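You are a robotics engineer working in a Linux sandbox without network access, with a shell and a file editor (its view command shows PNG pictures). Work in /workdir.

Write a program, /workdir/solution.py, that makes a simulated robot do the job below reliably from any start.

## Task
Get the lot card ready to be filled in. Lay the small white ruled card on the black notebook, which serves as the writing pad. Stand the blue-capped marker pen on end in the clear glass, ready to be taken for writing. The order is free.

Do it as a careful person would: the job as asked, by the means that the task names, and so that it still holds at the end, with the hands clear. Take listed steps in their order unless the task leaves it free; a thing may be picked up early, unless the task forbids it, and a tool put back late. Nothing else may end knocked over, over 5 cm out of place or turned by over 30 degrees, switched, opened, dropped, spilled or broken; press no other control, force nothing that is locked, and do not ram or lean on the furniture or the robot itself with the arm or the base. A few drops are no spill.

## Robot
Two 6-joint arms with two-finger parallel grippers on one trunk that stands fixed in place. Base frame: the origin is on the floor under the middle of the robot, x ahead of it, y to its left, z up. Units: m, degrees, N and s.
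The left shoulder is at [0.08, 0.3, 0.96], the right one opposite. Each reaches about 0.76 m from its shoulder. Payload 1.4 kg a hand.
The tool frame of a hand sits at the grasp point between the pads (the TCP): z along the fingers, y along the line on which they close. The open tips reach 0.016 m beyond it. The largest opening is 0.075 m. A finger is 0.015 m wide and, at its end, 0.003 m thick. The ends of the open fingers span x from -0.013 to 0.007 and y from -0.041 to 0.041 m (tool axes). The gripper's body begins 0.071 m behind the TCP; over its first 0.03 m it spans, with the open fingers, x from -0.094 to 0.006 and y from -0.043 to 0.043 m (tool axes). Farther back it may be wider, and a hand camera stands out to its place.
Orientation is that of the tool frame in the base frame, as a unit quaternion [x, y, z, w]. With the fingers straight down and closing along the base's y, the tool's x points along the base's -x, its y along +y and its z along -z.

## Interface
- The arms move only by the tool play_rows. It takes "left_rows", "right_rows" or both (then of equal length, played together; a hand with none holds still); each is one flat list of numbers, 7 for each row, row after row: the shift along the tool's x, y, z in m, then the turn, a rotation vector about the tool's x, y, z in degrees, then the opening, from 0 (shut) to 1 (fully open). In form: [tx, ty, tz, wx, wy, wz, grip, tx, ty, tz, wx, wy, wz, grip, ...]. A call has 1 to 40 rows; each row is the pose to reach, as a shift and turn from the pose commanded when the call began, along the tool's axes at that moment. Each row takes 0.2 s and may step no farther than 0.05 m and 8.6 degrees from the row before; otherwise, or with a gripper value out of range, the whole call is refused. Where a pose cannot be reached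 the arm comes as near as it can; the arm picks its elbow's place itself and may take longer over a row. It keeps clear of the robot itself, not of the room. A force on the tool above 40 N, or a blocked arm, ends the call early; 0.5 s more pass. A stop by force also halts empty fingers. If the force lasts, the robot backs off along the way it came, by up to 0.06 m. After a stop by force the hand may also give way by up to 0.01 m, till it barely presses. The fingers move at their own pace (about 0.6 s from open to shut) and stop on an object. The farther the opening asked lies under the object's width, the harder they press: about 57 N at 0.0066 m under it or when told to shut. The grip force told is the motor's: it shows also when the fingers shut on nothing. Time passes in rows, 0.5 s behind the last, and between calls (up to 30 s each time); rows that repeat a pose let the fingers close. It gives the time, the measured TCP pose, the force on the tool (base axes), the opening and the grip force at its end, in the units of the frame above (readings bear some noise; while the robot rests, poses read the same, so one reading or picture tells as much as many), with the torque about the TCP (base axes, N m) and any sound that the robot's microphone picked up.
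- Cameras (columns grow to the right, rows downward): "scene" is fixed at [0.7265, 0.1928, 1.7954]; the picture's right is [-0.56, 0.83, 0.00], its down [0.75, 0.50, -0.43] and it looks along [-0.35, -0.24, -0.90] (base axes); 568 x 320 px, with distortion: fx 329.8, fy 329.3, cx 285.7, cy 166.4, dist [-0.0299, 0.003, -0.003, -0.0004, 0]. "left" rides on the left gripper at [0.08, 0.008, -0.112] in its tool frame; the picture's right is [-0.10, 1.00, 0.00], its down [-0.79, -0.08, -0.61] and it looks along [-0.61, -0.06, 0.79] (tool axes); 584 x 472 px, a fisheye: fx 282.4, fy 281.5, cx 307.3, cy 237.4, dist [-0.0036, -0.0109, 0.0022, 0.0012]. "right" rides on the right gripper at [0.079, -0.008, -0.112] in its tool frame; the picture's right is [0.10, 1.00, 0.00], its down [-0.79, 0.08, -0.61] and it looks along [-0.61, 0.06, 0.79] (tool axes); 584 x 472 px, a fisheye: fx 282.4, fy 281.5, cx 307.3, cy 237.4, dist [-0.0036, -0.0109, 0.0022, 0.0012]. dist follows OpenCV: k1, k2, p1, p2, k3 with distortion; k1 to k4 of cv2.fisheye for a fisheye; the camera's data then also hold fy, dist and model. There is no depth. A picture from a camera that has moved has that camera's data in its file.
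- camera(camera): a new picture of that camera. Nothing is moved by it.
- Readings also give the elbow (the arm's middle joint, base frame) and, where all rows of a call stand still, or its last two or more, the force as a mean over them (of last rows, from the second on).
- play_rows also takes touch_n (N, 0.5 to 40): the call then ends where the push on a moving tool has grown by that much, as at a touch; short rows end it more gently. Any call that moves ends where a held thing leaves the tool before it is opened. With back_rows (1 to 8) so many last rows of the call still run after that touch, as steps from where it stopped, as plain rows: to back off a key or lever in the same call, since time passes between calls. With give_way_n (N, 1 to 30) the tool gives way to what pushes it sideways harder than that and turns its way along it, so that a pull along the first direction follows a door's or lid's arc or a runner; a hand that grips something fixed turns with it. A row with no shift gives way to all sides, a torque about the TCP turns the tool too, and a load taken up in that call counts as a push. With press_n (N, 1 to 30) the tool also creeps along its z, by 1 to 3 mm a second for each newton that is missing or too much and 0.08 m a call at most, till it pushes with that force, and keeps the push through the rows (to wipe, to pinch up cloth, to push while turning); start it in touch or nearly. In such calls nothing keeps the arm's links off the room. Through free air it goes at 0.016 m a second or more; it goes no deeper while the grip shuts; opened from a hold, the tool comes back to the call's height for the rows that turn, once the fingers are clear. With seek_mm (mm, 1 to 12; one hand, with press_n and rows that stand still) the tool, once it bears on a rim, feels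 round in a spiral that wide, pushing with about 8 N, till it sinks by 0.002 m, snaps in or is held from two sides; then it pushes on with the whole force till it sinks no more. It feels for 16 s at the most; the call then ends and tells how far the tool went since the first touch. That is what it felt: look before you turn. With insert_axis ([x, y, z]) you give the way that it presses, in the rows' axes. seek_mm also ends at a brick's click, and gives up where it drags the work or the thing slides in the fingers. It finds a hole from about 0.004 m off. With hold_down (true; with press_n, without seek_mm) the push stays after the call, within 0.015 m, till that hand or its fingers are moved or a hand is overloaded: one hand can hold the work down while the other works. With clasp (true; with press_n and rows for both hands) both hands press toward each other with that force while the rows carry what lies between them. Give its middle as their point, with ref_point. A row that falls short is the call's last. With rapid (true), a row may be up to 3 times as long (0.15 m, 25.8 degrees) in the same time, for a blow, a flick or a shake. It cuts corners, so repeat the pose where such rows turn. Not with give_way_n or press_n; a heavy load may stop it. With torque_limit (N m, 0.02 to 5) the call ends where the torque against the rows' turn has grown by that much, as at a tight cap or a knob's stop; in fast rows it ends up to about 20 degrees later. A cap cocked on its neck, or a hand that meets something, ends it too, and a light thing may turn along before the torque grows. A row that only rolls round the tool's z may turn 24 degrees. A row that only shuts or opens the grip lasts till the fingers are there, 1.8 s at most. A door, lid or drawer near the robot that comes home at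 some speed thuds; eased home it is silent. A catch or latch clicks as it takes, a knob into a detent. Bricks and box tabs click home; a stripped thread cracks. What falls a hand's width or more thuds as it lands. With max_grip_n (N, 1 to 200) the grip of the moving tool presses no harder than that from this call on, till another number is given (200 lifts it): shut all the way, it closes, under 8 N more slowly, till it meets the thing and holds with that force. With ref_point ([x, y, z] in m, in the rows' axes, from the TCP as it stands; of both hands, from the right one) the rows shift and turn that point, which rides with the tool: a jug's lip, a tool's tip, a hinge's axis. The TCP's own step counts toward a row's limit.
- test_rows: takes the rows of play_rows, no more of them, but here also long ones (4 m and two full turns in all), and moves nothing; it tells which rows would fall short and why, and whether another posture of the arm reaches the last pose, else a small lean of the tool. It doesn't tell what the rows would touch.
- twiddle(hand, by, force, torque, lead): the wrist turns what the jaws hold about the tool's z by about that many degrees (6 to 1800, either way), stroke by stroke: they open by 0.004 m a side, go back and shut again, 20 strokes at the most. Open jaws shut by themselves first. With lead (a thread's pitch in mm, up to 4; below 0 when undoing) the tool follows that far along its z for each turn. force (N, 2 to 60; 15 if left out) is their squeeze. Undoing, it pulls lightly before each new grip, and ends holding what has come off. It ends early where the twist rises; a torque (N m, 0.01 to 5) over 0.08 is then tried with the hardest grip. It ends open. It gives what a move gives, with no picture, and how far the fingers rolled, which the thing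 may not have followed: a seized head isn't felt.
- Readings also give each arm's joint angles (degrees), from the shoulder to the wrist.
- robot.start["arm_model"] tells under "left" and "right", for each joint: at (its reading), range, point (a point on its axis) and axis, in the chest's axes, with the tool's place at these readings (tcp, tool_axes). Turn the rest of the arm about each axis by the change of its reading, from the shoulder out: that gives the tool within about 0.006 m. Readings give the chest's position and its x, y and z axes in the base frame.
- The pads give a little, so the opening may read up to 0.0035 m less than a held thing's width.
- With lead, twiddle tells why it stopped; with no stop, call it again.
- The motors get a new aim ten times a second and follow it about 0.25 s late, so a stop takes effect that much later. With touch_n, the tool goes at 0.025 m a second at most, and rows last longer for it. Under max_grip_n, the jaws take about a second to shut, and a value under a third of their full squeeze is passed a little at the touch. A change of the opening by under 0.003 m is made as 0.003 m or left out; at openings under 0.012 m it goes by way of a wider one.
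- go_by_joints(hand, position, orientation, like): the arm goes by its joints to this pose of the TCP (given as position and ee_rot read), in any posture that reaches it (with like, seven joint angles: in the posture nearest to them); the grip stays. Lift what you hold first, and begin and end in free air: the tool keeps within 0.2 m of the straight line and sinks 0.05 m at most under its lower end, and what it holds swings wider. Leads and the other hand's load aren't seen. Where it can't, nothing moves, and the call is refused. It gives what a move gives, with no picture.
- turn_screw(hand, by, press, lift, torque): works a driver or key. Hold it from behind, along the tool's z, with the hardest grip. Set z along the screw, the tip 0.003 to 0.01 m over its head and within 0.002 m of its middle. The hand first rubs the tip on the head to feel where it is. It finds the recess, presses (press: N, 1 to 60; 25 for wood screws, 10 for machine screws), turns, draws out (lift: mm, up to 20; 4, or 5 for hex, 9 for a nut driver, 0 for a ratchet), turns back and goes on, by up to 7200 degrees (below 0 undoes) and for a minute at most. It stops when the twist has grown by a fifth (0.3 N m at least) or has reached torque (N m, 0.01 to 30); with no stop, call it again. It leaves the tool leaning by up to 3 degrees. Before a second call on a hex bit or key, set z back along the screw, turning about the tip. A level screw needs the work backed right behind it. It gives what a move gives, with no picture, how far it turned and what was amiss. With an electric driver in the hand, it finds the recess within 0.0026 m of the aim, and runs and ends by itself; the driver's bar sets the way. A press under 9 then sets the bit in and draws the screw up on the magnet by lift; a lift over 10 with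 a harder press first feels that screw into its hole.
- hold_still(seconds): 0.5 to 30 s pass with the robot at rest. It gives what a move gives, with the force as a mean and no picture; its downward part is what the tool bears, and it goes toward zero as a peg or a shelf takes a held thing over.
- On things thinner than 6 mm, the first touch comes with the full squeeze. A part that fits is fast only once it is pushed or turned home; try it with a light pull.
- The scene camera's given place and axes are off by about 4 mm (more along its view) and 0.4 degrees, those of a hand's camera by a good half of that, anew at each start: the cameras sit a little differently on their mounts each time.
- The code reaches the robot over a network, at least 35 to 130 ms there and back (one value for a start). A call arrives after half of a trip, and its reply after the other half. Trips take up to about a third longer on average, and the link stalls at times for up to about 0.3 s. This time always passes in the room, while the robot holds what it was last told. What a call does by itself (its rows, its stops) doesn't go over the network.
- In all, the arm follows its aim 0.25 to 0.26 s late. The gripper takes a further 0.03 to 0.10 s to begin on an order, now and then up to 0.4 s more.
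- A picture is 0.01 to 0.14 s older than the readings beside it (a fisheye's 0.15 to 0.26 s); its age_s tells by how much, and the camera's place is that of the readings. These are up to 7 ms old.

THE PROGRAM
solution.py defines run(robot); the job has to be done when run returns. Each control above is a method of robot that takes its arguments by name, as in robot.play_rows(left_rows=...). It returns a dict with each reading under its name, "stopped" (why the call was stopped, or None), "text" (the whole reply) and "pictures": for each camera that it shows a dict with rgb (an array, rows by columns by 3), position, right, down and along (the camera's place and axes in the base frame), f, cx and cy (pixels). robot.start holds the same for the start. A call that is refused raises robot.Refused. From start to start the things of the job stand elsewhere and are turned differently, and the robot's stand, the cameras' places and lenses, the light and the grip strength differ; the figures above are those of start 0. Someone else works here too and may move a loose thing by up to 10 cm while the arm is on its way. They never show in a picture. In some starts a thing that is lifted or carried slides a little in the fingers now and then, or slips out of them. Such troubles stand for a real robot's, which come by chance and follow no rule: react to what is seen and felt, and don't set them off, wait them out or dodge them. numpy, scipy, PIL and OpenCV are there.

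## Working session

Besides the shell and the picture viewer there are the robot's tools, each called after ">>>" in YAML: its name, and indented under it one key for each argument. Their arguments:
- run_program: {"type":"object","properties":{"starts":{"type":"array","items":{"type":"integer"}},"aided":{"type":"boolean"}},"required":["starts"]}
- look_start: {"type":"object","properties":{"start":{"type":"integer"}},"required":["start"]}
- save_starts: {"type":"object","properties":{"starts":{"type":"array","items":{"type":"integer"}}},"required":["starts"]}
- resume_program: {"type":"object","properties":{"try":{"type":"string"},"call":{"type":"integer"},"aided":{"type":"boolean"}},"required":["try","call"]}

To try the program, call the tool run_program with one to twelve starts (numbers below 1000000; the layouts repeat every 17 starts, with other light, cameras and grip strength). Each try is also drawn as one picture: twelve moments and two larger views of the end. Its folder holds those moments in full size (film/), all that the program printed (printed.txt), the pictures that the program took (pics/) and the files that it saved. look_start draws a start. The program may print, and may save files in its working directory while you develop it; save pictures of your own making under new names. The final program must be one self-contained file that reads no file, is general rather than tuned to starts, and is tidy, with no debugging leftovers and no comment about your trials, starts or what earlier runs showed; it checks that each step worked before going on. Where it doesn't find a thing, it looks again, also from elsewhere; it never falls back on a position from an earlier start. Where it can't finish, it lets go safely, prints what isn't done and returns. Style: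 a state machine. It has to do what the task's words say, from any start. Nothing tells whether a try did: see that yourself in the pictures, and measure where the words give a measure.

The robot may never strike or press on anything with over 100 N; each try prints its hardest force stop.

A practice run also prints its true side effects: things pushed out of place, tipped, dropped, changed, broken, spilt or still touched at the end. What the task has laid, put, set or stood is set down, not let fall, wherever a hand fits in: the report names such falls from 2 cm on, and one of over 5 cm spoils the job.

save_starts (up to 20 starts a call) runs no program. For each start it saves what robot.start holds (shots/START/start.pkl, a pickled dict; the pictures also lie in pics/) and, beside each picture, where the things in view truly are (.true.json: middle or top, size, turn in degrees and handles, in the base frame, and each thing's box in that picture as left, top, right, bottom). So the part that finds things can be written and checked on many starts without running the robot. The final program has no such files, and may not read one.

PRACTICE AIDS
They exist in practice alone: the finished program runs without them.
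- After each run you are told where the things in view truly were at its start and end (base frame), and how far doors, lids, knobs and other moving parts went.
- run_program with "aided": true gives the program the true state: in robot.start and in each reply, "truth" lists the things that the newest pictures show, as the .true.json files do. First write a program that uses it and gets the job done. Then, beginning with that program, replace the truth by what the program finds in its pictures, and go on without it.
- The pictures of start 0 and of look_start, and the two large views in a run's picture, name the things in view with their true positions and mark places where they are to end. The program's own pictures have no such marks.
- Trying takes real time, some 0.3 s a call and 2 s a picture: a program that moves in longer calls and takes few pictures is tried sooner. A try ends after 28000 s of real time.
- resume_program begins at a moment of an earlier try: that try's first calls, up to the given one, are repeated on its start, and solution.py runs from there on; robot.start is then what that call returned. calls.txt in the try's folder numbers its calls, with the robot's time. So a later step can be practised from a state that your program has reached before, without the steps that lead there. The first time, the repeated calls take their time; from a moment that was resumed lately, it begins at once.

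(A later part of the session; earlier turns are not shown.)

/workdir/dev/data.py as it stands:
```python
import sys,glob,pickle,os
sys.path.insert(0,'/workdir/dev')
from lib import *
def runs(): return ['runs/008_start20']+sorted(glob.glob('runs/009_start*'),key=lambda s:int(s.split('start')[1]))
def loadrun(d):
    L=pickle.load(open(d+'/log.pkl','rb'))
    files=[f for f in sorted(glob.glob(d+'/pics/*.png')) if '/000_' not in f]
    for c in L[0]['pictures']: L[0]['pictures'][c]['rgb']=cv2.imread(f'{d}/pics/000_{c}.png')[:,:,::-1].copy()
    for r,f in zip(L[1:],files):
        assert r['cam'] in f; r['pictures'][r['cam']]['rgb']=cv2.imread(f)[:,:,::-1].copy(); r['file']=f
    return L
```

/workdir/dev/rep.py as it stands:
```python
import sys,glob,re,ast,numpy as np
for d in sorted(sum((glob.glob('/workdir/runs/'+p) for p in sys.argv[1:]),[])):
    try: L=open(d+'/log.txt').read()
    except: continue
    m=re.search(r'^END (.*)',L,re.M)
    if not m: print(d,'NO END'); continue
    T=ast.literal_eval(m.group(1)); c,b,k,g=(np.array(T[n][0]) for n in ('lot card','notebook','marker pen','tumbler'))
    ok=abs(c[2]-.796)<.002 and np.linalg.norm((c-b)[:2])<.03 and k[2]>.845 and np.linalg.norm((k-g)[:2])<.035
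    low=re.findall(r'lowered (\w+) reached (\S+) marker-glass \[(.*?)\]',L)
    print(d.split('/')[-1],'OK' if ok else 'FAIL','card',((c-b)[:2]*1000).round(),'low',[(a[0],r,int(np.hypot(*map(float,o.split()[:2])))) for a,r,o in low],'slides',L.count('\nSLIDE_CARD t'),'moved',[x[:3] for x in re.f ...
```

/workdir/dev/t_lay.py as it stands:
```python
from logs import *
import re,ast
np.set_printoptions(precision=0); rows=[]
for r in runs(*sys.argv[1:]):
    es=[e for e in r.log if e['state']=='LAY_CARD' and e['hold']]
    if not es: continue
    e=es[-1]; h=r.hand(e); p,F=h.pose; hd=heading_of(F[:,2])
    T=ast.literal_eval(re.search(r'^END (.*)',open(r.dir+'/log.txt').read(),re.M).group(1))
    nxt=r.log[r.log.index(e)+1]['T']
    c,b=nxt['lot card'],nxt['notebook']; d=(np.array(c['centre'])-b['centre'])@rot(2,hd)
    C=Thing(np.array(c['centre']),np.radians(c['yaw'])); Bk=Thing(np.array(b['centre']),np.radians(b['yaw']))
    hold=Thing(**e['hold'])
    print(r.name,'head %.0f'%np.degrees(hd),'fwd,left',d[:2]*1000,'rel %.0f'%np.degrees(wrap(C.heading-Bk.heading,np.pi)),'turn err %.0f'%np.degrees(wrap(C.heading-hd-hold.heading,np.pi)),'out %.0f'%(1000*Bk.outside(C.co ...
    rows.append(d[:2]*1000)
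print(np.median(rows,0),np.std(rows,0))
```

```bash
cd /workdir && python dev/rep.py '029*'; cd dev; python t_lay.py '029*'; cat ../runs/029_start56/log.txt | cut -c1-200
```

```text
029_start48 OK card [-1.  4.] low [('T', '-5', 3)] slides 1 moved ['tum', 'lot']
029_start49 OK card [-5.  2.] low [('T', '-7', 3)] slides 1 moved ['lot', 'lot']
029_start50 OK card [ 5. -4.] low [('T', '-7', 3)] slides 1 moved ['lot', 'lot']
029_start51 OK card [ 4. -3.] low [('T', '-4', 5)] slides 2 moved ['mar', 'lot', 'lot']
029_start52 OK card [1. 2.] low [('T', '-6', 2)] slides 2 moved ['mar', 'lot', 'lot']
029_start53 OK card [4. 7.] low [('T', '-6', 6)] slides 1 moved ['lot', 'lot']
029_start54 OK card [-6. -2.] low [('T', '-6', 6)] slides 2 moved ['lot', 'lot']
029_start55 OK card [9. 0.] low [('T', '-2', 1)] slides 2 moved ['tum', 'lot', 'lot']
029_start56 OK card [-6. -2.] low [('T', '-3', 13)] slides 1 moved ['mar', 'mar', 'lot', 'lot']
029_start57 OK card [-1.  0.] low [('T', '-7', 6)] slides 1 moved ['lot', 'lot']
029_start58 OK card [ 1. -4.] low [('T', '3', 6)] slides 2 moved ['lot', 'lot']
029_start59 OK card [2. 0.] low [('T', '-10', 2)] slides 2 moved ['lot']
029_start48 head 35 fwd,left [1. 4.] rel -88 turn err 0 out -8 book [611. 330.]
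029_start49 head -0 fwd,left [-5.  2.] rel 2 turn err -1 out -34 book [514. 345.]
029_start50 head 25 fwd,left [ 3. -6.] rel -85 turn err 6 out -5 book [570. 288.]
029_start51 head 50 fwd,left [ 0. -5.] rel -86 turn err 4 out -6 book [553. 274.]
029_start52 head 60 fwd,left [2. 0.] rel 80 turn err 2 out -7 book [532. 235.]
029_start53 head 50 fwd,left [8. 1.] rel 3 turn err 4 out -30 book [551. 384.]
029_start54 head 60 fwd,left [-5.  4.] rel 75 turn err -3 out -2 book [570. 290.]
029_start55 head 40 fwd,left [ 7. -6.] rel -82 turn err 9 out -6 book [538. 404.]
029_start56 head 15 fwd,left [-6. -0.] rel -2 turn err -2 out -32 book [548. 281.]
029_start57 head 35 fwd,left [-1.  1.] rel 2 turn err 0 out -35 book [566. 231.]
029_start58 head 35 fwd,left [-1. -4.] rel 4 turn err 2 out -33 book [531. 262.]
029_start59 head 20 fwd,left [ 2. -1.] rel 87 turn err -5 out -10 book [594. 245.]
[ 1. -0.] [4. 3.]
SURVEY t=0 call 0 c- b- m- g-
CALIBRATE t=6 call 3 c[5 2] b[1 0] m[6 0] g[5 3]
    shift [4.6 1.6 2.6]
SURVEY t=27 call 13 c[5 2] b[1 0] m[6 0] g[5 3]
CALIBRATE t=27 call 14 c[3 2] b[0 0] m[5 1] g[2 4]
    shift [2.9 2.2 2.6]
SURVEY t=48 call 24 c[3 2] b[0 0] m[5 1] g[2 4]
INSPECT_GLASS t=48 call 25 c[3 2] b[-1  0] m[5 1] g[2 4]
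    standing 1 0.00
TAKE_MARKER t=52 call 27 c[3 2] b[-1  0] m[5 1] g[-3  5]
    [moved marker pen t=59.1] [-22. -46.   0.] to [ 505. -191.  791.] -173.0 0 tcp dist 49
TAKE_MARKER: the fingers missed the marker
RECOVER t=62 call 33 c[3 2] b[-1  0] m[26 47] g[-3  5]
SURVEY t=64 call 35 c[3 2] b[-1  0] m[26 47] g[-3  5]
INSPECT_GLASS t=68 call 37 c[3 2] b[0 0] m[5 1] g[2 4]
    standing 1 0.00
TAKE_MARKER t=72 call 39 c[3 2] b[0 0] m[5 1] g[-3  5]
    [held marker pen t=83.8] [-16.5  -3.7  79.7] tilt 36
   >> 83.8 stopped in row 10 (right hand): the held thing left the tool; the commanded pose is now the measured one
TAKE_MARKER: right hand: stopped in row 10 (right hand): the held thing left the tool; the commanded pose is now the measured one
RECOVER t=84 call 47 c[3 2] b[0 0] m- g[-3  5]
    [held marker pen t=87.0] [  7.8  -4.2 132.6] tilt 36
SURVEY t=87 call 49 c[3 2] b[0 0] m- g[-3  5]
INSPECT_GLASS t=91 call 51 c[3 2] b[-1  0] m[5 2] g[3 4]
    standing 1 0.00
TAKE_MARKER t=94 call 53 c[3 2] b[-1  0] m[5 2] g[-2  5]
    [held marker pen t=108.9] [-47.2  -0.3  32.8] tilt 36
    hold mid [-42.9   0.   41.8] ang -55 cap moved 3.6
STAND_MARKER t=109 call 64 c[3 2] b[-1  0] m- g[-2  5]
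    [held marker pen t=114.3] [-42.7  11.5  38. ] tilt 86
    hold mid [-44.6   0.   42.9] ang -55 cap moved 2.0
    glass stays None ['0.08/0.12', '-0.08/0.15']
    [held marker pen t=122.4] [-38.2  -4.5  36. ] tilt 36
    [held marker pen t=128.0] [-41.8  11.2  40. ] tilt 90
    hold mid [-42.2   0.   39.3] ang -54 cap moved 4.0
    glass stays None ['0.09/0.09', '0.00/0.12']
    [held marker pen t=130.1] [-42.1   8.1  37.5] tilt 90
    glass stays True ['0.40/0.43', '0.06/0.14']
    lowered True reached -3 marker-glass [-13.   4.  33.] tilt 91 lean 8
    [moved marker pen t=140.3] [-3. 13. -1.] to [ 615. -320.  860.] 131.0 103 tcp dist 61
INSPECT_GLASS t=142 call 84 c[3 2] b[-1  0] m- g[0 5]
    standing 2 1.00
SURVEY t=151 call 88 c[3 2] b[-1  0] m- g[2 5]
SLIDE_CARD t=155 call 90 c[3 2] b[-1  0] m- g[2 4]
    pressed: y -54 depth 172 tip 181 inside 18 c[4 1]  left tilt 36 roll 86
    pressed: y -73 depth 137 tip 136 inside 25 c[ 2 -3]  left tilt 38 roll 90
    pressed: y -88 depth 93 tip 79 inside 32 c[ 2 -3]  left tilt 38 roll 95
    pressed: y -100 depth 46 tip 20 inside 33 c[ 2 -5]  left tilt 38 roll 100
TAKE_CARD t=173 call 101 c[ 2 -4] b[-1  0] m- g[2 4]
    [moved lot card t=194.1] [ 2.  0. 11.] to [492. -96. 794.] 152.0 10 tcp dist 73
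    [held lot card t=198.1] [-10.8   0.3  69.9] tilt 19
    hold mid [-12.    0.   72.1] moved 2.0
LAY_CARD t=198 call 116 c- b[0 0] m- g[2 4]
    [held lot card t=201.6] [-13.2   2.9  64.5] tilt 24
    hold mid [-12.7   0.   69.1] moved 3.1
    [moved lot card t=214.0] [  3.   1. -31.] to [542. 279. 796.] 155.0 0 tcp dist 88
SURVEY t=216 call 125 c- b[ 0 -1] m- g[2 4]
    standing 1 1.00
END {'lot card': ([0.542, 0.279, 0.796], 155.0, 0), 'notebook': ([0.548, 0.281, 0.788], -23.0, 0), 'marker pen': ([0.615, -0.32, 0.86], 131.0, 103), 'tumbler': ([0.631, -0.337, 0.828], -127.0, 0)}
```

```bash
cd /workdir && for d in runs/02[2589]*; do echo -n "$(basename $d): "; grep -o "ang -\?[0-9]* \(cap\|butt\)" $d/log.txt | tail -1 | tr '\n' ' '; grep "^END" $d/log.txt | grep -o "'marker pen': ([^)]*)" ; done | awk '{print $1,$3,$4,$NF}' | column -c 200
```

```text
bash: column: command not found
```

View /workdir/runs/029_start51/film.png

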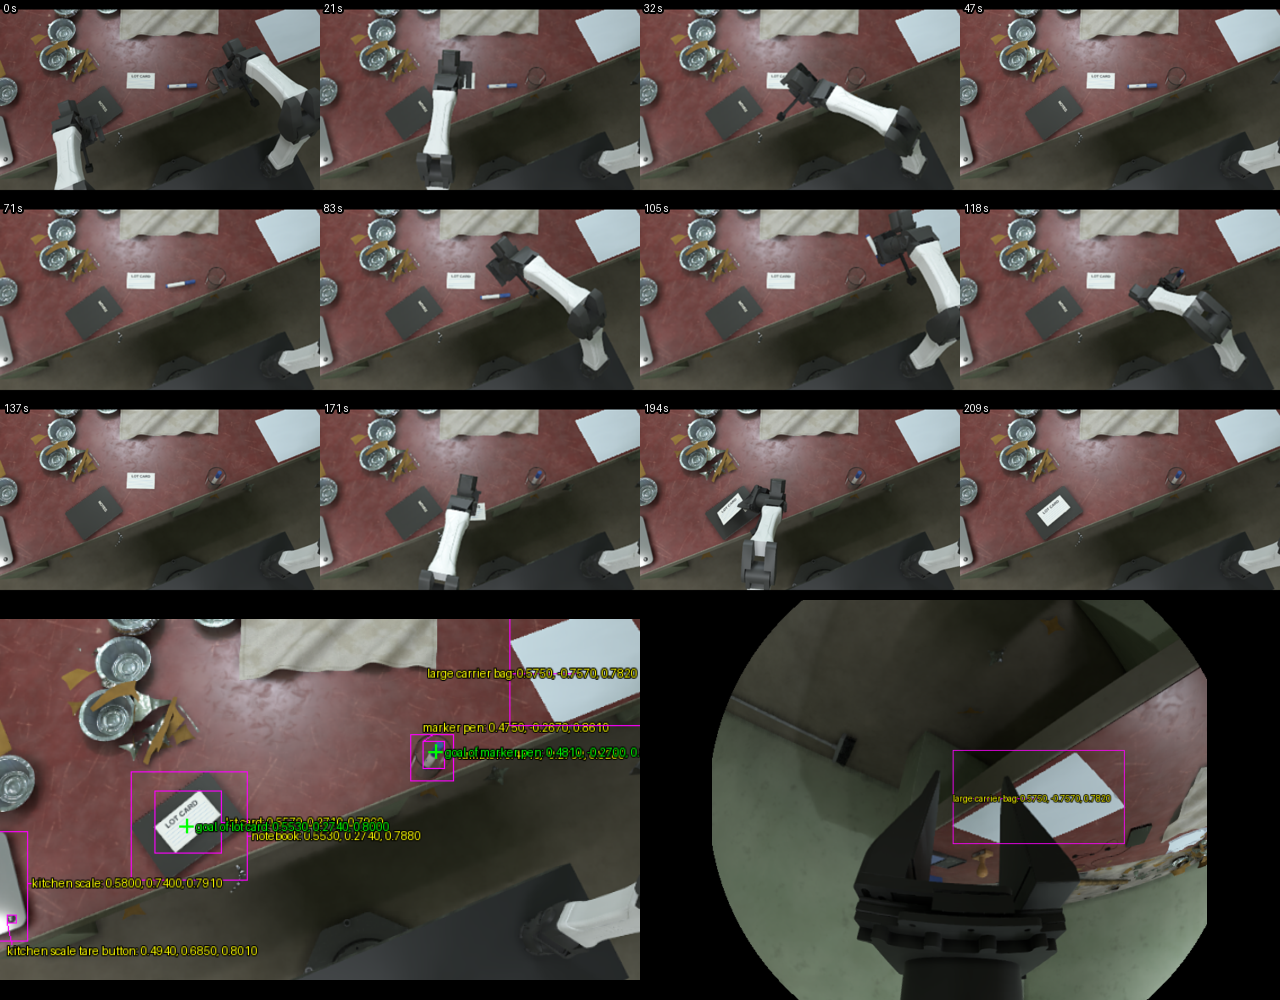

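```bash
cd /workdir && sed -i "s/np.radians(b\['yaw'\]))/np.radians(b['yaw']+90))/" dev/t_lay.py && cd dev && python t_lay.py '029*' | cut -d' ' -f1-3,7- ; cd ..; for d in runs/02[2589]*; do echo -n "$(basename $d | cut -c10-):$(grep -o "ang -\?[0-9]* \(cap\|butt\)" $d/log.txt | tail -1 | cut -d' ' -f3) "; done
```

```text
029_start48 head 35 rel 2 turn err 0 out -34 book [611. 330.]
029_start49 head -0 2.] rel -88 turn err -1 out -6 book [514. 345.]
029_start50 head 25 -6.] rel 5 turn err 6 out -28 book [570. 288.]
029_start51 head 50 -5.] rel 4 turn err 4 out -31 book [553. 274.]
029_start52 head 60 rel -10 turn err 2 out -25 book [532. 235.]
029_start53 head 50 rel -87 turn err 4 out -4 book [551. 384.]
029_start54 head 60 4.] rel -15 turn err -3 out -17 book [570. 290.]
029_start55 head 40 -6.] rel 8 turn err 9 out -21 book [538. 404.]
029_start56 head 15 rel 88 turn err -2 out -6 book [548. 281.]
029_start57 head 35 1.] rel -88 turn err 0 out -10 book [566. 231.]
029_start58 head 35 rel -86 turn err 2 out -6 book [531. 262.]
029_start59 head 20 -1.] rel -3 turn err -5 out -33 book [594. 245.]
[ 1. -0.]
20:cap 24:butt 26:cap 27:cap 28:butt 30:cap 31:butt 32:cap 33:cap 14:cap 15:cap 25:butt 30:butt 31:butt 34:butt 35:cap 36:butt 8:butt 9:cap 37:butt 38:cap 39:cap 40:cap 41:butt 42:butt 43:cap 44:cap 45:cap 46:cap 47:butt 48:cap 48:cap 49:cap 50:cap 51:cap 52:butt 53:butt 54:cap 55:cap 56:cap 57:cap 58:butt 59:butt 
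```

>>> run_program:
  starts: [60,61,62,63,64,65,66,67,68,69,70,71]
  aided: true

```text
start 60: the program ran to its end; ended at 171 s after 92 calls; force stops 0; side effects: none; picture: runs/030_start60/film.png
truly, at the start (base frame, m): lot card middle [0.622, 0.055, 0.783], turned 170.0 degrees; notebook middle [0.54, 0.295, 0.788], turned -156.0 degrees; marker pen middle [0.574, -0.126, 0.791], turned 125.0 degrees; tumbler middle [0.49, -0.295, 0.828], turned -132.0 degrees; paper offcut middle [0.763, 0.318, 0.787], turned -89.0 degrees; paper offcut middle [0.752, 0.373, 0.785], turned -90.0 degrees; paper offcut middle [0.773, 0.38, 0.787], turned -90.0 degrees; long paper trimming middle [0.786, 0.36, 0.792], its own corners [[0.718, 0.416, 0.79], [0.75, 0.37, 0.796], [0.86, 0.31, 0.785], [0.729, 0.425, 0.789]], 100% lying open; paper offcut middle [0.796, 0.295, 0.785], turned -86.0 degrees; paper offcut middle [0.77, 0.416, 0.809], turned -99.0 degrees; paper offcut middle [0.801, 0.337, 0.787], turned -90.0 degrees; paper offcut middle [0.784, 0.374, 0.789], turned -89.0 degrees; paper offcut middle [0.766, 0.429, 0.784], turned -90.0 degrees; large carrier bag middle [0.575, -0.657, 0.782], its own corners [[0.455, -0.5, 0.782], [0.455, -0.82, 0.782], [0.695, -0.82, 0.782], [0.695, -0.5, 0.784]], 100% lying open
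truly, at the end (base frame, m): lot card middle [0.538, 0.291, 0.796], turned 141.0 degrees; notebook middle [0.54, 0.295, 0.788], turned -156.0 degrees; marker pen middle [0.494, -0.294, 0.861], turned -54.0 degrees; tumbler middle [0.49, -0.295, 0.828], turned -132.0 degrees; large carrier bag middle [0.575, -0.657, 0.782], its own corners [[0.455, -0.5, 0.782], [0.455, -0.82, 0.782], [0.695, -0.82, 0.782], [0.695, -0.5, 0.784]], 100% lying open
truly, parts that move: kitchen scale tare button slides from 0 (shut) to 2 (open) mm: -0 at the start, -0 to -0 on the way, -0 at the end

start 61: the program ran to its end; ended at 164 s after 92 calls; force stops 0; side effects: none; picture: runs/030_start61/film.png
truly, at the start (base frame, m): lot card middle [0.622, 0.073, 0.783], turned 179.0 degrees; notebook middle [0.52, 0.27, 0.788], turned -1.0 degrees; marker pen middle [0.486, -0.104, 0.791], turned 148.0 degrees; tumbler middle [0.623, -0.33, 0.828], turned -153.0 degrees; paper offcut middle [0.763, 0.318, 0.787], turned -89.0 degrees; paper offcut middle [0.752, 0.373, 0.785], turned -90.0 degrees; paper offcut middle [0.773, 0.38, 0.787], turned -90.0 degrees; long paper trimming middle [0.786, 0.36, 0.792], its own corners [[0.718, 0.416, 0.79], [0.75, 0.37, 0.796], [0.86, 0.31, 0.785], [0.729, 0.425, 0.789]], 100% lying open; paper offcut middle [0.796, 0.295, 0.785], turned -86.0 degrees; paper offcut middle [0.77, 0.416, 0.809], turned -99.0 degrees; paper offcut middle [0.801, 0.337, 0.787], turned -90.0 degrees; paper offcut middle [0.784, 0.374, 0.789], turned -89.0 degrees; paper offcut middle [0.766, 0.429, 0.784], turned -90.0 degrees; large carrier bag middle [0.575, -0.657, 0.782], its own corners [[0.455, -0.5, 0.782], [0.455, -0.82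, 0.782], [0.695, -0.82, 0.782], [0.695, -0.5, 0.784]], 100% lying open
truly, at the end (base frame, m): lot card middle [0.52, 0.264, 0.796], turned -179.0 degrees; notebook middle [0.52, 0.27, 0.788], turned -1.0 degrees; marker pen middle [0.626, -0.329, 0.861], turned -27.0 degrees; tumbler middle [0.623, -0.33, 0.828], turned -153.0 degrees; large carrier bag middle [0.575, -0.657, 0.782], its own corners [[0.455, -0.5, 0.782], [0.455, -0.82, 0.782], [0.695, -0.82, 0.782], [0.695, -0.5, 0.784]], 100% lying open; kitchen scale middle [0.58, 0.84, 0.791], turned -90.0 degrees
truly, parts that move: kitchen scale tare button slides from 0 (shut) to 2 (open) mm: -0 at the start, -0 to -0 on the way, -0 at the end

start 62: the program ran to its end; ended at 206 s after 116 calls; force stops 0; side effects: none; picture: runs/030_start62/film.png
truly, at the start (base frame, m): lot card middle [0.595, 0.131, 0.783], turned -137.0 degrees; notebook middle [0.534, 0.393, 0.788], turned 104.0 degrees; marker pen middle [0.579, 0.001, 0.791], turned -15.0 degrees; tumbler middle [0.504, -0.316, 0.828], turned 48.0 degrees; paper offcut middle [0.763, 0.318, 0.787], turned -89.0 degrees; paper offcut middle [0.752, 0.373, 0.785], turned -90.0 degrees; paper offcut middle [0.773, 0.38, 0.787], turned -90.0 degrees; long paper trimming middle [0.786, 0.36, 0.792], its own corners [[0.718, 0.416, 0.79], [0.75, 0.37, 0.796], [0.86, 0.31, 0.785], [0.729, 0.425, 0.789]], 100% lying open; paper offcut middle [0.77, 0.416, 0.809], turned -99.0 degrees; paper offcut middle [0.796, 0.295, 0.785], turned -86.0 degrees; large carrier bag middle [0.575, -0.657, 0.782], its own corners [[0.455, -0.5, 0.782], [0.455, -0.82, 0.782], [0.695, -0.82, 0.782], [0.695, -0.5, 0.784]],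 100% lying open; paper offcut middle [0.801, 0.337, 0.787], turned -90.0 degrees; paper offcut middle [0.784, 0.374, 0.789], turned -89.0 degrees; paper offcut middle [0.766, 0.429, 0.784], turned -90.0 degrees
truly, at the end (base frame, m): lot card middle [0.536, 0.393, 0.796], turned -157.0 degrees; notebook middle [0.534, 0.393, 0.788], turned 104.0 degrees; marker pen middle [0.499, -0.312, 0.861], turned 24.0 degrees; tumbler middle [0.504, -0.316, 0.828], turned 48.0 degrees; large carrier bag middle [0.575, -0.657, 0.782], its own corners [[0.455, -0.5, 0.782], [0.455, -0.82, 0.782], [0.695, -0.82, 0.782], [0.695, -0.5, 0.784]], 100% lying open
truly, parts that move: kitchen scale tare button slides from 0 (shut) to 2 (open) mm: -0 at the start, -0 to -0 on the way, -0 at the end
1x STAND_MARKER: the marker has swung down in the fingers

start 63: the program ran to its end; ended at 166 s after 94 calls; force stops 0; side effects: none; picture: runs/030_start63/film.png
truly, at the start (base frame, m): lot card middle [0.624, -0.043, 0.783], turned -52.0 degrees; notebook middle [0.634, 0.215, 0.788], turned 104.0 degrees; marker pen middle [0.639, -0.217, 0.791], turned -167.0 degrees; tumbler middle [0.687, -0.338, 0.828], turned -14.0 degrees; paper offcut middle [0.802, 0.323, 0.785], turned -90.0 degrees; paper offcut middle [0.813, 0.268, 0.787], turned -89.0 degrees; paper offcut middle [0.823, 0.33, 0.787], turned -90.0 degrees; paper offcut middle [0.82, 0.366, 0.809], turned -99.0 degrees; paper offcut middle [0.816, 0.379, 0.784], turned -90.0 degrees; long paper trimming middle [0.836, 0.31, 0.792], its own corners [[0.768, 0.366, 0.79], [0.8, 0.32, 0.796], [0.91, 0.26, 0.785], [0.779, 0.375, 0.789]], 100% lying open
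truly, at the end (base frame, m): lot card middle [0.627, 0.214, 0.796], turned 11.0 degrees; notebook middle [0.634, 0.215, 0.788], turned 104.0 degrees; marker pen middle [0.684, -0.351, 0.854], turned -131.0 degrees; tumbler middle [0.687, -0.338, 0.828], turned -14.0 degrees; large carrier bag middle [0.625, -0.707, 0.782], its own corners [[0.505, -0.55, 0.782], [0.505, -0.87, 0.782], [0.745, -0.87, 0.782], [0.745, -0.55, 0.784]], 100% lying open
truly, parts that move: kitchen scale tare button slides from 0 (shut) to 2 (open) mm: -0 at the start, -0 to -0 on the way, -0 at the end

start 64: the program ran to its end; ended at 154 s after 87 calls; force stops 0; side effects: none; picture: runs/030_start64/film.png
truly, at the start (base frame, m): lot card middle [0.534, 0.05, 0.783], turned -37.0 degrees; notebook middle [0.522, 0.384, 0.788], turned -87.0 degrees; marker pen middle [0.509, -0.053, 0.791], turned -18.0 degrees; tumbler middle [0.586, -0.307, 0.828], turned -11.0 degrees; paper offcut middle [0.763, 0.318, 0.787], turned -89.0 degrees; paper offcut middle [0.752, 0.373, 0.785], turned -90.0 degrees; paper offcut middle [0.773, 0.38, 0.787], turned -90.0 degrees; long paper trimming middle [0.786, 0.36, 0.792], its own corners [[0.718, 0.416, 0.79], [0.75, 0.37, 0.796], [0.86, 0.31, 0.785], [0.729, 0.425, 0.789]], 100% lying open; paper offcut middle [0.77, 0.416, 0.809], turned -99.0 degrees; paper offcut middle [0.796, 0.295, 0.785], turned -86.0 degrees; paper offcut middle [0.801, 0.337, 0.787], turned -90.0 degrees; paper offcut middle [0.784, 0.374, 0.789], turned -89.0 degrees; paper offcut middle [0.766, 0.429, 0.784], turned -90.0 degrees; large carrier bag middle [0.575, -0.657, 0.782], its own corners [[0.455, -0.5, 0.782], [0.455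, -0.82, 0.782], [0.695, -0.82, 0.782], [0.695, -0.5, 0.784]], 100% lying open
truly, at the end (base frame, m): lot card middle [0.515, 0.386, 0.796], turned -6.0 degrees; notebook middle [0.521, 0.383, 0.788], turned -87.0 degrees; marker pen middle [0.598, -0.261, 0.861], turned 69.0 degrees; tumbler middle [0.597, -0.251, 0.828], turned -11.0 degrees; large carrier bag middle [0.575, -0.657, 0.782], its own corners [[0.455, -0.5, 0.782], [0.455, -0.82, 0.782], [0.695, -0.82, 0.782], [0.695, -0.5, 0.784]], 100% lying open
truly, parts that move: kitchen scale tare button slides from 0 (shut) to 2 (open) mm: -0 at the start, -0 to -0 on the way, -0 at the end

start 65: the program ran to its end; ended at 162 s after 87 calls; force stops 0; side effects: none; picture: runs/030_start65/film.png
truly, at the start (base frame, m): lot card middle [0.595, 0.105, 0.783], turned -132.0 degrees; notebook middle [0.612, 0.33, 0.788], turned 161.0 degrees; marker pen middle [0.542, -0.132, 0.791], turned 93.0 degrees; tumbler middle [0.623, -0.21, 0.828], turned 126.0 degrees; paper offcut middle [0.802, 0.373, 0.785], turned -90.0 degrees; paper offcut middle [0.813, 0.318, 0.787], turned -89.0 degrees; large carrier bag middle [0.625, -0.657, 0.782], its own corners [[0.505, -0.5, 0.782], [0.505, -0.82, 0.782], [0.745, -0.82, 0.782], [0.745, -0.5, 0.784]], 100% lying open; paper offcut middle [0.823, 0.38, 0.787], turned -90.0 degrees
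truly, at the end (base frame, m): lot card middle [0.603, 0.334, 0.796], turned -109.0 degrees; notebook middle [0.612, 0.33, 0.788], turned 161.0 degrees; marker pen middle [0.626, -0.208, 0.861], turned -46.0 degrees; tumbler middle [0.623, -0.21, 0.828], turned 126.0 degrees; large carrier bag middle [0.625, -0.657, 0.782], its own corners [[0.505, -0.5, 0.782], [0.505, -0.82, 0.782], [0.745, -0.82, 0.782], [0.745, -0.5, 0.784]], 100% lying open
truly, parts that move: kitchen scale tare button slides from 0 (shut) to 2 (open) mm: -0 at the start, -0 to -0 on the way, -0 at the end

start 66: the program ran to its end; ended at 156 s after 86 calls; force stops 0; side effects: none; picture: runs/030_start66/film.png
truly, at the start (base frame, m): lot card middle [0.614, 0.179, 0.783], turned 4.0 degrees; notebook middle [0.514, 0.345, 0.788], turned 174.0 degrees; marker pen middle [0.512, -0.122, 0.791], turned 171.0 degrees; tumbler middle [0.596, -0.272, 0.828], turned 10.0 degrees; large carrier bag middle [0.575, -0.607, 0.782], its own corners [[0.455, -0.45, 0.782], [0.455, -0.77, 0.782], [0.695, -0.77, 0.782], [0.695, -0.45, 0.784]], 100% lying open; paper offcut middle [0.763, 0.368, 0.787], turned -89.0 degrees; paper offcut middle [0.752, 0.423, 0.785], turned -90.0 degrees; paper offcut middle [0.796, 0.345, 0.785], turned -86.0 degrees; paper offcut middle [0.773, 0.43, 0.787], turned -90.0 degrees; long paper trimming middle [0.786, 0.41, 0.792], its own corners [[0.718, 0.466, 0.79], [0.75, 0.42, 0.796], [0.86, 0.36, 0.785], [0.729, 0.475, 0.789]], 100% lying open; paper offcut middle [0.801, 0.387, 0.787], turned -90.0 degrees; paper offcut middle [0.784, 0.424, 0.789], turned -89.0 degrees; paper offcut middle [0.77, 0.466, 0.809], turned -99.0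 degrees; paper offcut middle [0.766, 0.479, 0.784], turned -90.0 degrees
truly, at the end (base frame, m): lot card middle [0.512, 0.341, 0.796], turned -7.0 degrees; notebook middle [0.514, 0.345, 0.788], turned 174.0 degrees; marker pen middle [0.601, -0.279, 0.861], turned 51.0 degrees; tumbler middle [0.596, -0.272, 0.828], turned 10.0 degrees; large carrier bag middle [0.575, -0.607, 0.782], its own corners [[0.455, -0.45, 0.782], [0.455, -0.77, 0.782], [0.695, -0.77, 0.782], [0.695, -0.45, 0.784]], 100% lying open

start 67: the program ran to its end; ended at 148 s after 84 calls; force stops 0; side effects: none; picture: runs/030_start67/film.png
truly, at the start (base frame, m): lot card middle [0.488, 0.077, 0.783], turned 82.0 degrees; notebook middle [0.57, 0.288, 0.788], turned -176.0 degrees; marker pen middle [0.519, -0.077, 0.791], turned -62.0 degrees; tumbler middle [0.597, -0.375, 0.828], turned 10.0 degrees; paper offcut middle [0.752, 0.323, 0.785], turned -90.0 degrees; paper offcut middle [0.763, 0.268, 0.787], turned -89.0 degrees; paper offcut middle [0.773, 0.33, 0.787], turned -90.0 degrees; paper offcut middle [0.77, 0.366, 0.809], turned -99.0 degrees; long paper trimming middle [0.786, 0.31, 0.792], its own corners [[0.718, 0.366, 0.79], [0.75, 0.32, 0.796], [0.86, 0.26, 0.785], [0.729, 0.375, 0.789]], 100% lying open; paper offcut middle [0.766, 0.379, 0.784], turned -90.0 degrees; paper offcut middle [0.784, 0.324, 0.789], turned -89.0 degrees; paper offcut middle [0.801, 0.287, 0.787], turned -90.0 degrees; paper offcut middle [0.796, 0.245, 0.785], turned -86.0 degrees
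truly, at the end (base frame, m): lot card middle [0.574, 0.288, 0.796], turned 92.0 degrees; notebook middle [0.569, 0.288, 0.788], turned -176.0 degrees; marker pen middle [0.595, -0.377, 0.861], turned -60.0 degrees; tumbler middle [0.597, -0.375, 0.828], turned 10.0 degrees; kitchen scale tare button middle [0.494, 0.735, 0.801], slid to -0.0 (shut 0.0, open 0.002); large carrier bag middle [0.575, -0.707, 0.782], its own corners [[0.455, -0.55, 0.782], [0.455, -0.87, 0.782], [0.695, -0.87, 0.782], [0.695, -0.55, 0.784]], 100% lying open; kitchen scale middle [0.58, 0.79, 0.791], turned -90.0 degrees
truly, parts that move: kitchen scale tare button slides from 0 (shut) to 2 (open) mm: -0 at the start, -0 to -0 on the way, -0 at the end

start 68: the program ran to its end; ended at 228 s after 140 calls; force stops 0; side effects: none; picture: runs/030_start68/film.png
truly, at the start (base frame, m): lot card middle [0.613, 0.03, 0.783], turned -113.0 degrees; notebook middle [0.554, 0.275, 0.788], turned -164.0 degrees; marker pen middle [0.516, -0.134, 0.791], turned -109.0 degrees; tumbler middle [0.481, -0.27, 0.828], turned 128.0 degrees; paper offcut middle [0.752, 0.273, 0.785], turned -90.0 degrees; paper offcut middle [0.763, 0.218, 0.787], turned -89.0 degrees; paper offcut middle [0.773, 0.28, 0.787], turned -90.0 degrees; paper offcut middle [0.77, 0.316, 0.809], turned -99.0 degrees; paper offcut middle [0.766, 0.329, 0.784], turned -90.0 degrees; long paper trimming middle [0.786, 0.26, 0.792], its own corners [[0.718, 0.316, 0.79], [0.75, 0.27, 0.796], [0.86, 0.21, 0.785], [0.729, 0.325, 0.789]], 100% lying open; paper offcut middle [0.784, 0.274, 0.789], turned -89.0 degrees; kitchen scale tare button middle [0.494, 0.685, 0.801], slid to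 -0.0 (shut 0.0, open 0.002); paper offcut middle [0.801, 0.237, 0.787], turned -90.0 degrees; paper offcut middle [0.796, 0.195, 0.785], turned -86.0 degrees
truly, at the end (base frame, m): lot card middle [0.547, 0.218, 0.796], turned -162.0 degrees; notebook middle [0.547, 0.219, 0.788], turned -165.0 degrees; marker pen middle [0.472, -0.271, 0.861], turned 94.0 degrees; tumbler middle [0.481, -0.27, 0.828], turned 128.0 degrees; kitchen scale middle [0.58, 0.74, 0.791], turned -90.0 degrees; large carrier bag middle [0.575, -0.757, 0.782], its own corners [[0.455, -0.6, 0.782], [0.455, -0.92, 0.782], [0.695, -0.92, 0.782], [0.695, -0.6, 0.784]], 100% lying open
truly, parts that move: kitchen scale tare button slides from 0 (shut) to 2 (open) mm: -0 at the start, -0 to -0 on the way, -0 at the end
1x    >> 71.5 stopped in row 9 (right hand): the held thing left the tool; 1x TAKE_MARKER: right hand: stopped in row 9 (right hand): the held thing

start 69: the program ran to its end; ended at 150 s after 85 calls; force stops 0; side effects: none; picture: runs/030_start69/film.png
truly, at the start (base frame, m): lot card middle [0.483, 0.039, 0.783], turned -90.0 degrees; notebook middle [0.532, 0.235, 0.788], turned 63.0 degrees; marker pen middle [0.522, -0.194, 0.791], turned 140.0 degrees; tumbler middle [0.642, -0.141, 0.828], turned -91.0 degrees; paper offcut middle [0.763, 0.318, 0.787], turned -89.0 degrees; paper offcut middle [0.752, 0.373, 0.785], turned -90.0 degrees; paper offcut middle [0.773, 0.38, 0.787], turned -90.0 degrees; long paper trimming middle [0.786, 0.36, 0.792], its own corners [[0.718, 0.416, 0.79], [0.75, 0.37, 0.796], [0.86, 0.31, 0.785], [0.729, 0.425, 0.789]], 100% lying open; paper offcut middle [0.796, 0.295, 0.785], turned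 -86.0 degrees; paper offcut middle [0.77, 0.416, 0.809], turned -99.0 degrees; paper offcut middle [0.801, 0.337, 0.787], turned -90.0 degrees; paper offcut middle [0.784, 0.374, 0.789], turned -89.0 degrees; paper offcut middle [0.766, 0.429, 0.784], turned -90.0 degrees; large carrier bag middle [0.575, -0.657, 0.782], its own corners [[0.455, -0.5, 0.782], [0.455, -0.82, 0.782], [0.695, -0.82, 0.782], [0.695, -0.5, 0.784]], 100% lying open
truly, at the end (base frame, m): lot card middle [0.535, 0.237, 0.796], turned -35.0 degrees; notebook middle [0.532, 0.235, 0.788], turned 63.0 degrees; marker pen middle [0.644, -0.14, 0.861], turned 15.0 degrees; tumbler middle [0.642, -0.141, 0.828], turned -91.0 degrees; large carrier bag middle [0.575, -0.657, 0.782], its own corners [[0.455, -0.5, 0.782], [0.455, -0.82, 0.782], [0.695, -0.82, 0.782], [0.695, -0.5, 0.784]], 100% lying open; kitchen scale middle [0.58, 0.84, 0.791], turned -90.0 degrees
truly, parts that move: kitchen scale tare button slides from 0 (shut) to 2 (open) mm: -0 at the start, -0 to -0 on the way, -0 at the end

start 70: the program ran to its end; ended at 149 s after 84 calls; force stops 0; side effects: none; picture: runs/030_start70/film.png
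truly, at the start (base frame, m): lot card middle [0.56, 0.13, 0.783], turned 168.0 degrees; notebook middle [0.552, 0.385, 0.788], turned -153.0 degrees; marker pen middle [0.559, -0.2, 0.791], turned -39.0 degrees; tumbler middle [0.56, -0.365, 0.828], turned -72.0 degrees; paper offcut middle [0.763, 0.318, 0.787], turned -89.0 degrees; paper offcut middle [0.752, 0.373, 0.785], turned -90.0 degrees; paper offcut middle [0.773, 0.38, 0.787], turned -90.0 degrees; long paper trimming middle [0.786, 0.36, 0.792], its own corners [[0.718, 0.416, 0.79], [0.75, 0.37, 0.796], [0.86, 0.31, 0.785], [0.729, 0.425, 0.789]], 100% lying open; paper offcut middle [0.796, 0.295, 0.785], turned -86.0 degrees; paper offcut middle [0.77, 0.416, 0.809], turned -99.0 degrees; paper offcut middle [0.801, 0.337, 0.787], turned -90.0 degrees; paper offcut middle [0.784, 0.374, 0.789], turned -89.0 degrees; paper offcut middle [0.766, 0.429, 0.784], turned -90.0 degrees; large carrier bag middle [0.575, -0.657, 0.782], its own corners [[0.455, -0.5, 0.782], [0.455, -0.82, 0.782], [0.695, -0.82, 0.782], [0.695, -0.5, 0.784]], 100% lying open
truly, at the end (base frame, m): lot card middle [0.551, 0.387, 0.796], turned -153.0 degrees; notebook middle [0.551, 0.384, 0.788], turned -153.0 degrees; marker pen middle [0.559, -0.364, 0.861], turned -78.0 degrees; tumbler middle [0.56, -0.365, 0.828], turned -72.0 degrees; large carrier bag middle [0.575, -0.657, 0.782], its own corners [[0.455, -0.5, 0.782], [0.455, -0.82, 0.782], [0.695, -0.82, 0.782], [0.695, -0.5, 0.784]], 100% lying open
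truly, parts that move: kitchen scale tare button slides from 0 (shut) to 2 (open) mm: -0 at the start, -0 to -0 on the way, -0 at the end

start 71: the program ran to its end; ended at 152 s after 88 calls; force stops 0; side effects: none; picture: runs/030_start71/film.png
truly, at the start (base frame, m): lot card middle [0.588, 0.018, 0.783], turned 21.0 degrees; notebook middle [0.57, 0.29, 0.788], turned 174.0 degrees; marker pen middle [0.635, -0.192, 0.791], turned -78.0 degrees; tumbler middle [0.559, -0.382, 0.828], turned -100.0 degrees; paper offcut middle [0.763, 0.318, 0.787], turned -89.0 degrees; paper offcut middle [0.752, 0.373, 0.785], turned -90.0 degrees; paper offcut middle [0.773, 0.38, 0.787], turned -90.0 degrees; long paper trimming middle [0.786, 0.36, 0.792], its own corners [[0.718, 0.416, 0.79], [0.75, 0.37, 0.796], [0.86, 0.31, 0.785], [0.729, 0.425, 0.789]], 100% lying open; paper offcut middle [0.796, 0.295, 0.785], turned -86.0 degrees; paper offcut middle [0.77, 0.416, 0.809], turned -99.0 degrees; paper offcut middle [0.801, 0.337, 0.787], turned -90.0 degrees; paper offcut middle [0.784, 0.374, 0.789], turned -89.0 degrees; large carrier bag middle [0.575, -0.657, 0.782], its own corners [[0.455, -0.5, 0.782], [0.455, -0.82, 0.782], [0.695, -0.82, 0.782], [0.695, -0.5, 0.784]], 100% lying open; paper offcut middle [0.766, 0.429, 0.784], turned -90.0 degrees
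truly, at the end (base frame, m): lot card middle [0.56, 0.291, 0.796], turned 72.0 degrees; notebook middle [0.569, 0.289, 0.788], turned 174.0 degrees; marker pen middle [0.61, -0.352, 0.861], turned -9.0 degrees; tumbler middle [0.602, -0.346, 0.828], turned -99.0 degrees; large carrier bag middle [0.575, -0.657, 0.782], its own corners [[0.455, -0.5, 0.782], [0.455, -0.82, 0.782], [0.695, -0.82, 0.782], [0.695, -0.5, 0.784]], 100% lying open; kitchen scale middle [0.58, 0.84, 0.791], turned -90.0 degrees
truly, parts that move: kitchen scale tare button slides from 0 (shut) to 2 (open) mm: -0 at the start, -0 to -0 on the way, -0 at the end
```

```bash
cd /workdir && python dev/rep.py '030*'
```

```text
030_start60 OK card [-2. -4.] low [('T', '-4', 2)] slides 1 moved ['lot', 'lot']
030_start61 OK card [ 0. -6.] low [('T', '-4', 3)] slides 1 moved ['lot', 'lot']
030_start62 OK card [2. 0.] low [('T', '-10', 7)] slides 1 moved ['lot', 'lot']
030_start63 OK card [-7. -1.] low [('T', '-13', 7)] slides 1 moved ['mar', 'lot', 'lot']
030_start64 OK card [-6.  3.] low [('T', '-4', 9)] slides 1 moved ['tum', 'lot', 'lot']
030_start65 OK card [-9.  4.] low [('T', '-5', 2)] slides 1 moved ['lot']
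030_start66 OK card [-2. -4.] low [('T', '-4', 6)] slides 1 moved ['lot', 'lot']
030_start67 OK card [5. 0.] low [('T', '-9', 3)] slides 1 moved ['lot', 'lot']
030_start68 OK card [ 0. -1.] low [('F', '102', 5), ('T', '-6', 8)] slides 2 moved ['not', 'lot', 'lot']
030_start69 OK card [3. 2.] low [('T', '-2', 2)] slides 1 moved ['lot', 'lot']
030_start70 OK card [0. 3.] low [('T', '-3', 3)] slides 1 moved ['lot', 'lot']
030_start71 OK card [-9.  2.] low [('T', '-5', 5)] slides 1 moved ['tum', 'lot', 'lot']
```

```bash
cd /workdir && sed -n '/^TAKE_MARKER t/,/^SLIDE_CARD t/p' runs/030_start62/log.txt | cut -c1-170; echo; sed -n '/^TAKE_MARKER t/,/^SLIDE_CARD t/p' runs/030_start68/log.txt | cut -c1-170; echo; sed -n '/^TAKE_MARKER t/,/^SLIDE_CARD t/p' runs/030_start63/log.txt | cut -c1-170; echo;  sed -n '/^STAND_MARKER t/,/^SLIDE_CARD t/p' runs/028_start47/log.txt | cut -c1-170
```

```text
TAKE_MARKER t=51 call 27 c[-11  -5] b[-10  -2] m[-12  -4] g[-15  -5]
    [held marker pen t=68.9] [-39.9  -1.1  36.5] tilt 1
    hold mid [-38.    0.   38.3] ang -55 butt moved 3.0
STAND_MARKER t=69 call 40 c[-11  -5] b[-10  -2] m- g[-15  -5]
    [held marker pen t=74.6] [20.9  1.3 63.5] tilt 126
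STAND_MARKER: the marker has swung down in the fingers
RECOVER t=76 call 43 c[-11  -5] b[-10  -2] m- g[-15  -5]
    [held marker pen t=86.4] [-41.5  -0.4  43.8] tilt 54
SURVEY t=92 call 48 c[-11  -5] b[-10  -2] m- g[-15  -5]
INSPECT_GLASS t=96 call 50 c[-11  -5] b[-10  -2] m[-13  -4] g[-15  -5]
    standing 1 0.00
TAKE_MARKER t=100 call 52 c[-11  -5] b[-10  -2] m[-13  -4] g[-15  -5]
    [held marker pen t=113.0] [-43.9  -0.8  27. ] tilt 37
    hold mid [-45.4  -0.   32.6] ang -65 butt moved 5.0
STAND_MARKER t=113 call 62 c[-11  -5] b[-10  -2] m- g[-15  -5]
    [held marker pen t=118.7] [-37.5  -3.6  30.3] tilt 90
    hold mid [-42.4  -0.   29.6] ang -65 butt moved 4.3
    glass stays True ['0.02/0.15', '0.66/0.66']
    glass stays True ['0.09/0.13', '0.47/0.47']
    lowered True reached -10 marker-glass [-7.  2. 34.] tilt 92 lean 0
INSPECT_GLASS t=134 call 76 c[-11  -5] b[-10  -2] m- g[-15  -5]
    standing 2 1.00
SURVEY t=142 call 80 c[-11  -5] b[-10  -2] m- g[-16  -6]
SLIDE_CARD t=146 call 82 c[-11  -5] b[-10  -2] m- g[-13  -5]

TAKE_MARKER t=59 call 30 c[-5 -1] b[-6 -3] m[-3 -1] g[-8  2]
    [held marker pen t=71.5] [43.5 -4.  66.2] tilt 108
   >> 71.5 stopped in row 9 (right hand): the held thing left the tool; the commanded pose is now the measured one
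TAKE_MARKER: right hand: stopped in row 9 (right hand): the held thing left the tool; the commanded pose is now the measured one
RECOVER t=72 call 38 c[-5 -1] b[-6 -3] m- g[-8  2]
    [held marker pen t=74.3] [43.7  4.7 98.9] tilt 108
SURVEY t=74 call 40 c[-5 -1] b[-6 -3] m- g[-8  2]
INSPECT_GLASS t=79 call 42 c[-5 -1] b[-6 -3] m[-5  0] g[-8  2]
    standing 1 0.33
TAKE_MARKER t=83 call 44 c[-5 -1] b[-6 -3] m[-5  0] g[-9  1]
    [held marker pen t=95.9] [49.3  1.4 10.4] tilt 125
    hold mid [50.5  0.   7.6] ang 94 butt moved 8.0
STAND_MARKER t=96 call 53 c[-5 -1] b[-6 -3] m- g[-9  1]
    [held marker pen t=101.0] [42.2  3.6 10.7] tilt 94
    hold mid [50.5  0.  13.1] ang 90 butt moved 10.8
    glass stays True ['0.00/0.02', '0.34/0.34']
    hold mid [50.6  0.  11.7] ang 92 butt moved 3.1
    glass stays True ['0.00/0.06', '0.29/0.29']
    glass stays False ['0.00/0.13', '0.24/0.26']
    lowered False reached 102 marker-glass [  5.  -3. 143.] tilt 95 lean 5
    [held marker pen t=120.9] [45.1  0.2  6.4] tilt 137
    [held marker pen t=125.0] [41.2  3.1 12.2] tilt 93
    hold mid [50.6  0.  11.7] ang 92 butt moved 0.0
    glass stays True ['0.00/0.03', '0.13/0.28']
    glass stays True ['-0.05/0.13', '0.13/0.31']
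    lowered True reached -6 marker-glass [-8. -4. 34.] tilt 94 lean 5
INSPECT_GLASS t=141 call 87 c[-5 -1] b[-6 -3] m- g[-16  -2]
    standing 2 0.91
SURVEY t=150 call 91 c[-5 -1] b[-6 -3] m- g[-15  -2]
SLIDE_CARD t=154 call 93 c[-5 -1] b[-6 -3] m- g[-15  -2]

TAKE_MARKER t=51 call 27 c[-7 -3] b[-9 -5] m[-7 -2] g[-8 -6]
    [held marker pen t=63.5] [-45.6   3.8  34.2] tilt 1
    hold mid [-49.   -0.   38.2] ang -59 cap moved 5.1
STAND_MARKER t=64 call 37 c[-7 -3] b[-9 -5] m- g[-8 -6]
    [held marker pen t=69.5] [-35.3  -3.4  47.3] tilt 99
    hold mid [-49.8  -0.   36.9] ang -60 cap moved 3.3
    glass stays True ['0.03/0.10', '0.62/0.62']
    [held marker pen t=71.5] [-36.3   0.   44.4] tilt 99
    [held marker pen t=75.9] [-32.5   2.   43.6] tilt 99
    glass stays True ['0.02/0.11', '0.63/0.63']
    lowered True reached -13 marker-glass [ 5.  5. 34.] tilt 99 lean 12
    [moved marker pen t=83.6] [ -8. -18.  -8.] to [ 684. -351.  854.] -131.0 124 tcp dist 64
INSPECT_GLASS t=86 call 52 c[-7 -3] b[-9 -5] m- g[-8 -6]
    standing 2 1.00
SURVEY t=96 call 58 c[-7 -3] b[-9 -5] m- g[-6 -8]
SLIDE_CARD t=100 call 60 c[-7 -3] b[-9 -5] m- g[-10   0]

STAND_MARKER t=69 call 37 c[7 3] b[2 2] m- g[5 3]
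    hold mid [-34.3   0.   29.7] ang -60 butt moved 2.5
    glass stays True ['0.08/0.17', '0.38/0.38']
    [held marker pen t=78.0] [-30.1  -1.6  48. ] tilt 102
    lowered False reached 108 marker-glass [  6.  13. 133.] tilt 102 lean 0
    hold mid [-35.3   0.   32. ] ang -60 butt moved 2.5
    glass stays True ['0.06/0.13', '0.37/0.37']
    glass stays True ['0.19/0.19', '0.24/0.24']
    lowered True reached 6 marker-glass [ 2. 13. 34.] tilt 100 lean 0
    [moved marker pen t=100.5] [ -7. -24.  -8.] to [ 581. -318.  854.] 63.0 117 tcp dist 53
INSPECT_GLASS t=103 call 56 c[7 3] b[2 2] m- g[3 2]
    standing 2 1.00
SURVEY t=112 call 60 c[7 3] b[2 2] m- g[2 2]
SLIDE_CARD t=115 call 62 c[7 3] b[2 2] m- g[8 4]
```

```bash
cd /workdir && cat dev/mod.py dev/t_plan.py | cut -c1-220; nproc
```

```text
import sys,glob,types,time
sys.path.insert(0,'/workdir/dev')
from data import *
import numpy as np
src=''.join(open(f).read() for f in sorted(glob.glob('/workdir/src/*.py')))
M=types.ModuleType('M'); sys.modules['M']=M; exec(compile(src,'M','exec'),M.__dict__)
globals().update({k:v for k,v in M.__dict__.items() if not k.startswith('__')})
np.set_printoptions(precision=2,suppress=True,linewidth=200)
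class FakeRobot:
    def __init__(s,start): s.start=start
def terr(th,o,per=180,add=0):
    return np.r_[(th.middle-o['centre'])[:2]*1000,(np.degrees(th.heading)-o['yaw']-add+per/2)%per-per/2]
from mod import *
def tb(t,s):
    th=lambda n,z,da=0: Thing(np.r_[t[n]['centre'][:2],.782+z],np.radians(t[n]['yaw']+da))
    return Bench(.782,(.494 if s%17 in (8,12,14) else .444,0),th('lot card',.0015),th('notebook',.013,90),th('marker pen',.009),th('tumbler',.092))
def pose_s(h,p,R): return str(np.degrees(h.kin.joints(p,R)).round().astype(int))
if __name__=='__main__':
  for s in range(17):
    d,t=load(s); t={**t['left'],**t['right'],**t['scene']}; b=tb(t,s); rob=FakeRobot(d)
    h=Hand(rob,'right'); t0=time.time(); g=plan_marker_grasp(h,b)
    if not g.possible: print(s,'none',end=' ')
    else:
        p=plan_standing(h,replace(b,marker=None),g.hold)
        print(s,'%.1f %.1f'%(g.cost,p.cost),'cap' if g.hold.by_cap else 'butt','ang %.0f'%np.degrees(np.arctan2(*g.hold.way[[0,2]])),'bank %.0f'%np.degrees(np.arcsin(g.frame[2,1])),pose_s(h,p.p,p.frame),'lean %.0f'%np.de
    h=Hand(rob,'left'); b.marker=None; b.marker_stands=True; t0=time.time(); stop,last=plan_route(h,b); g=plan_card_grasp(h,b,Thing(stop,b.card.heading))
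    path=plan_laying(h,b,g.hold,b.book)
    print('card',b.card.middle[:2],'->',stop[:2],last,'%.1f'%g.cost,'dip %.0f'%np.degrees(np.arcsin(-g.frame[2,2])),'hd %.0f'%np.degrees(heading_of(g.frame[:,2])),pose_s(h,g.p,g.frame),'slide',[('%.1f'%x.cost,x.hold) for
2
```

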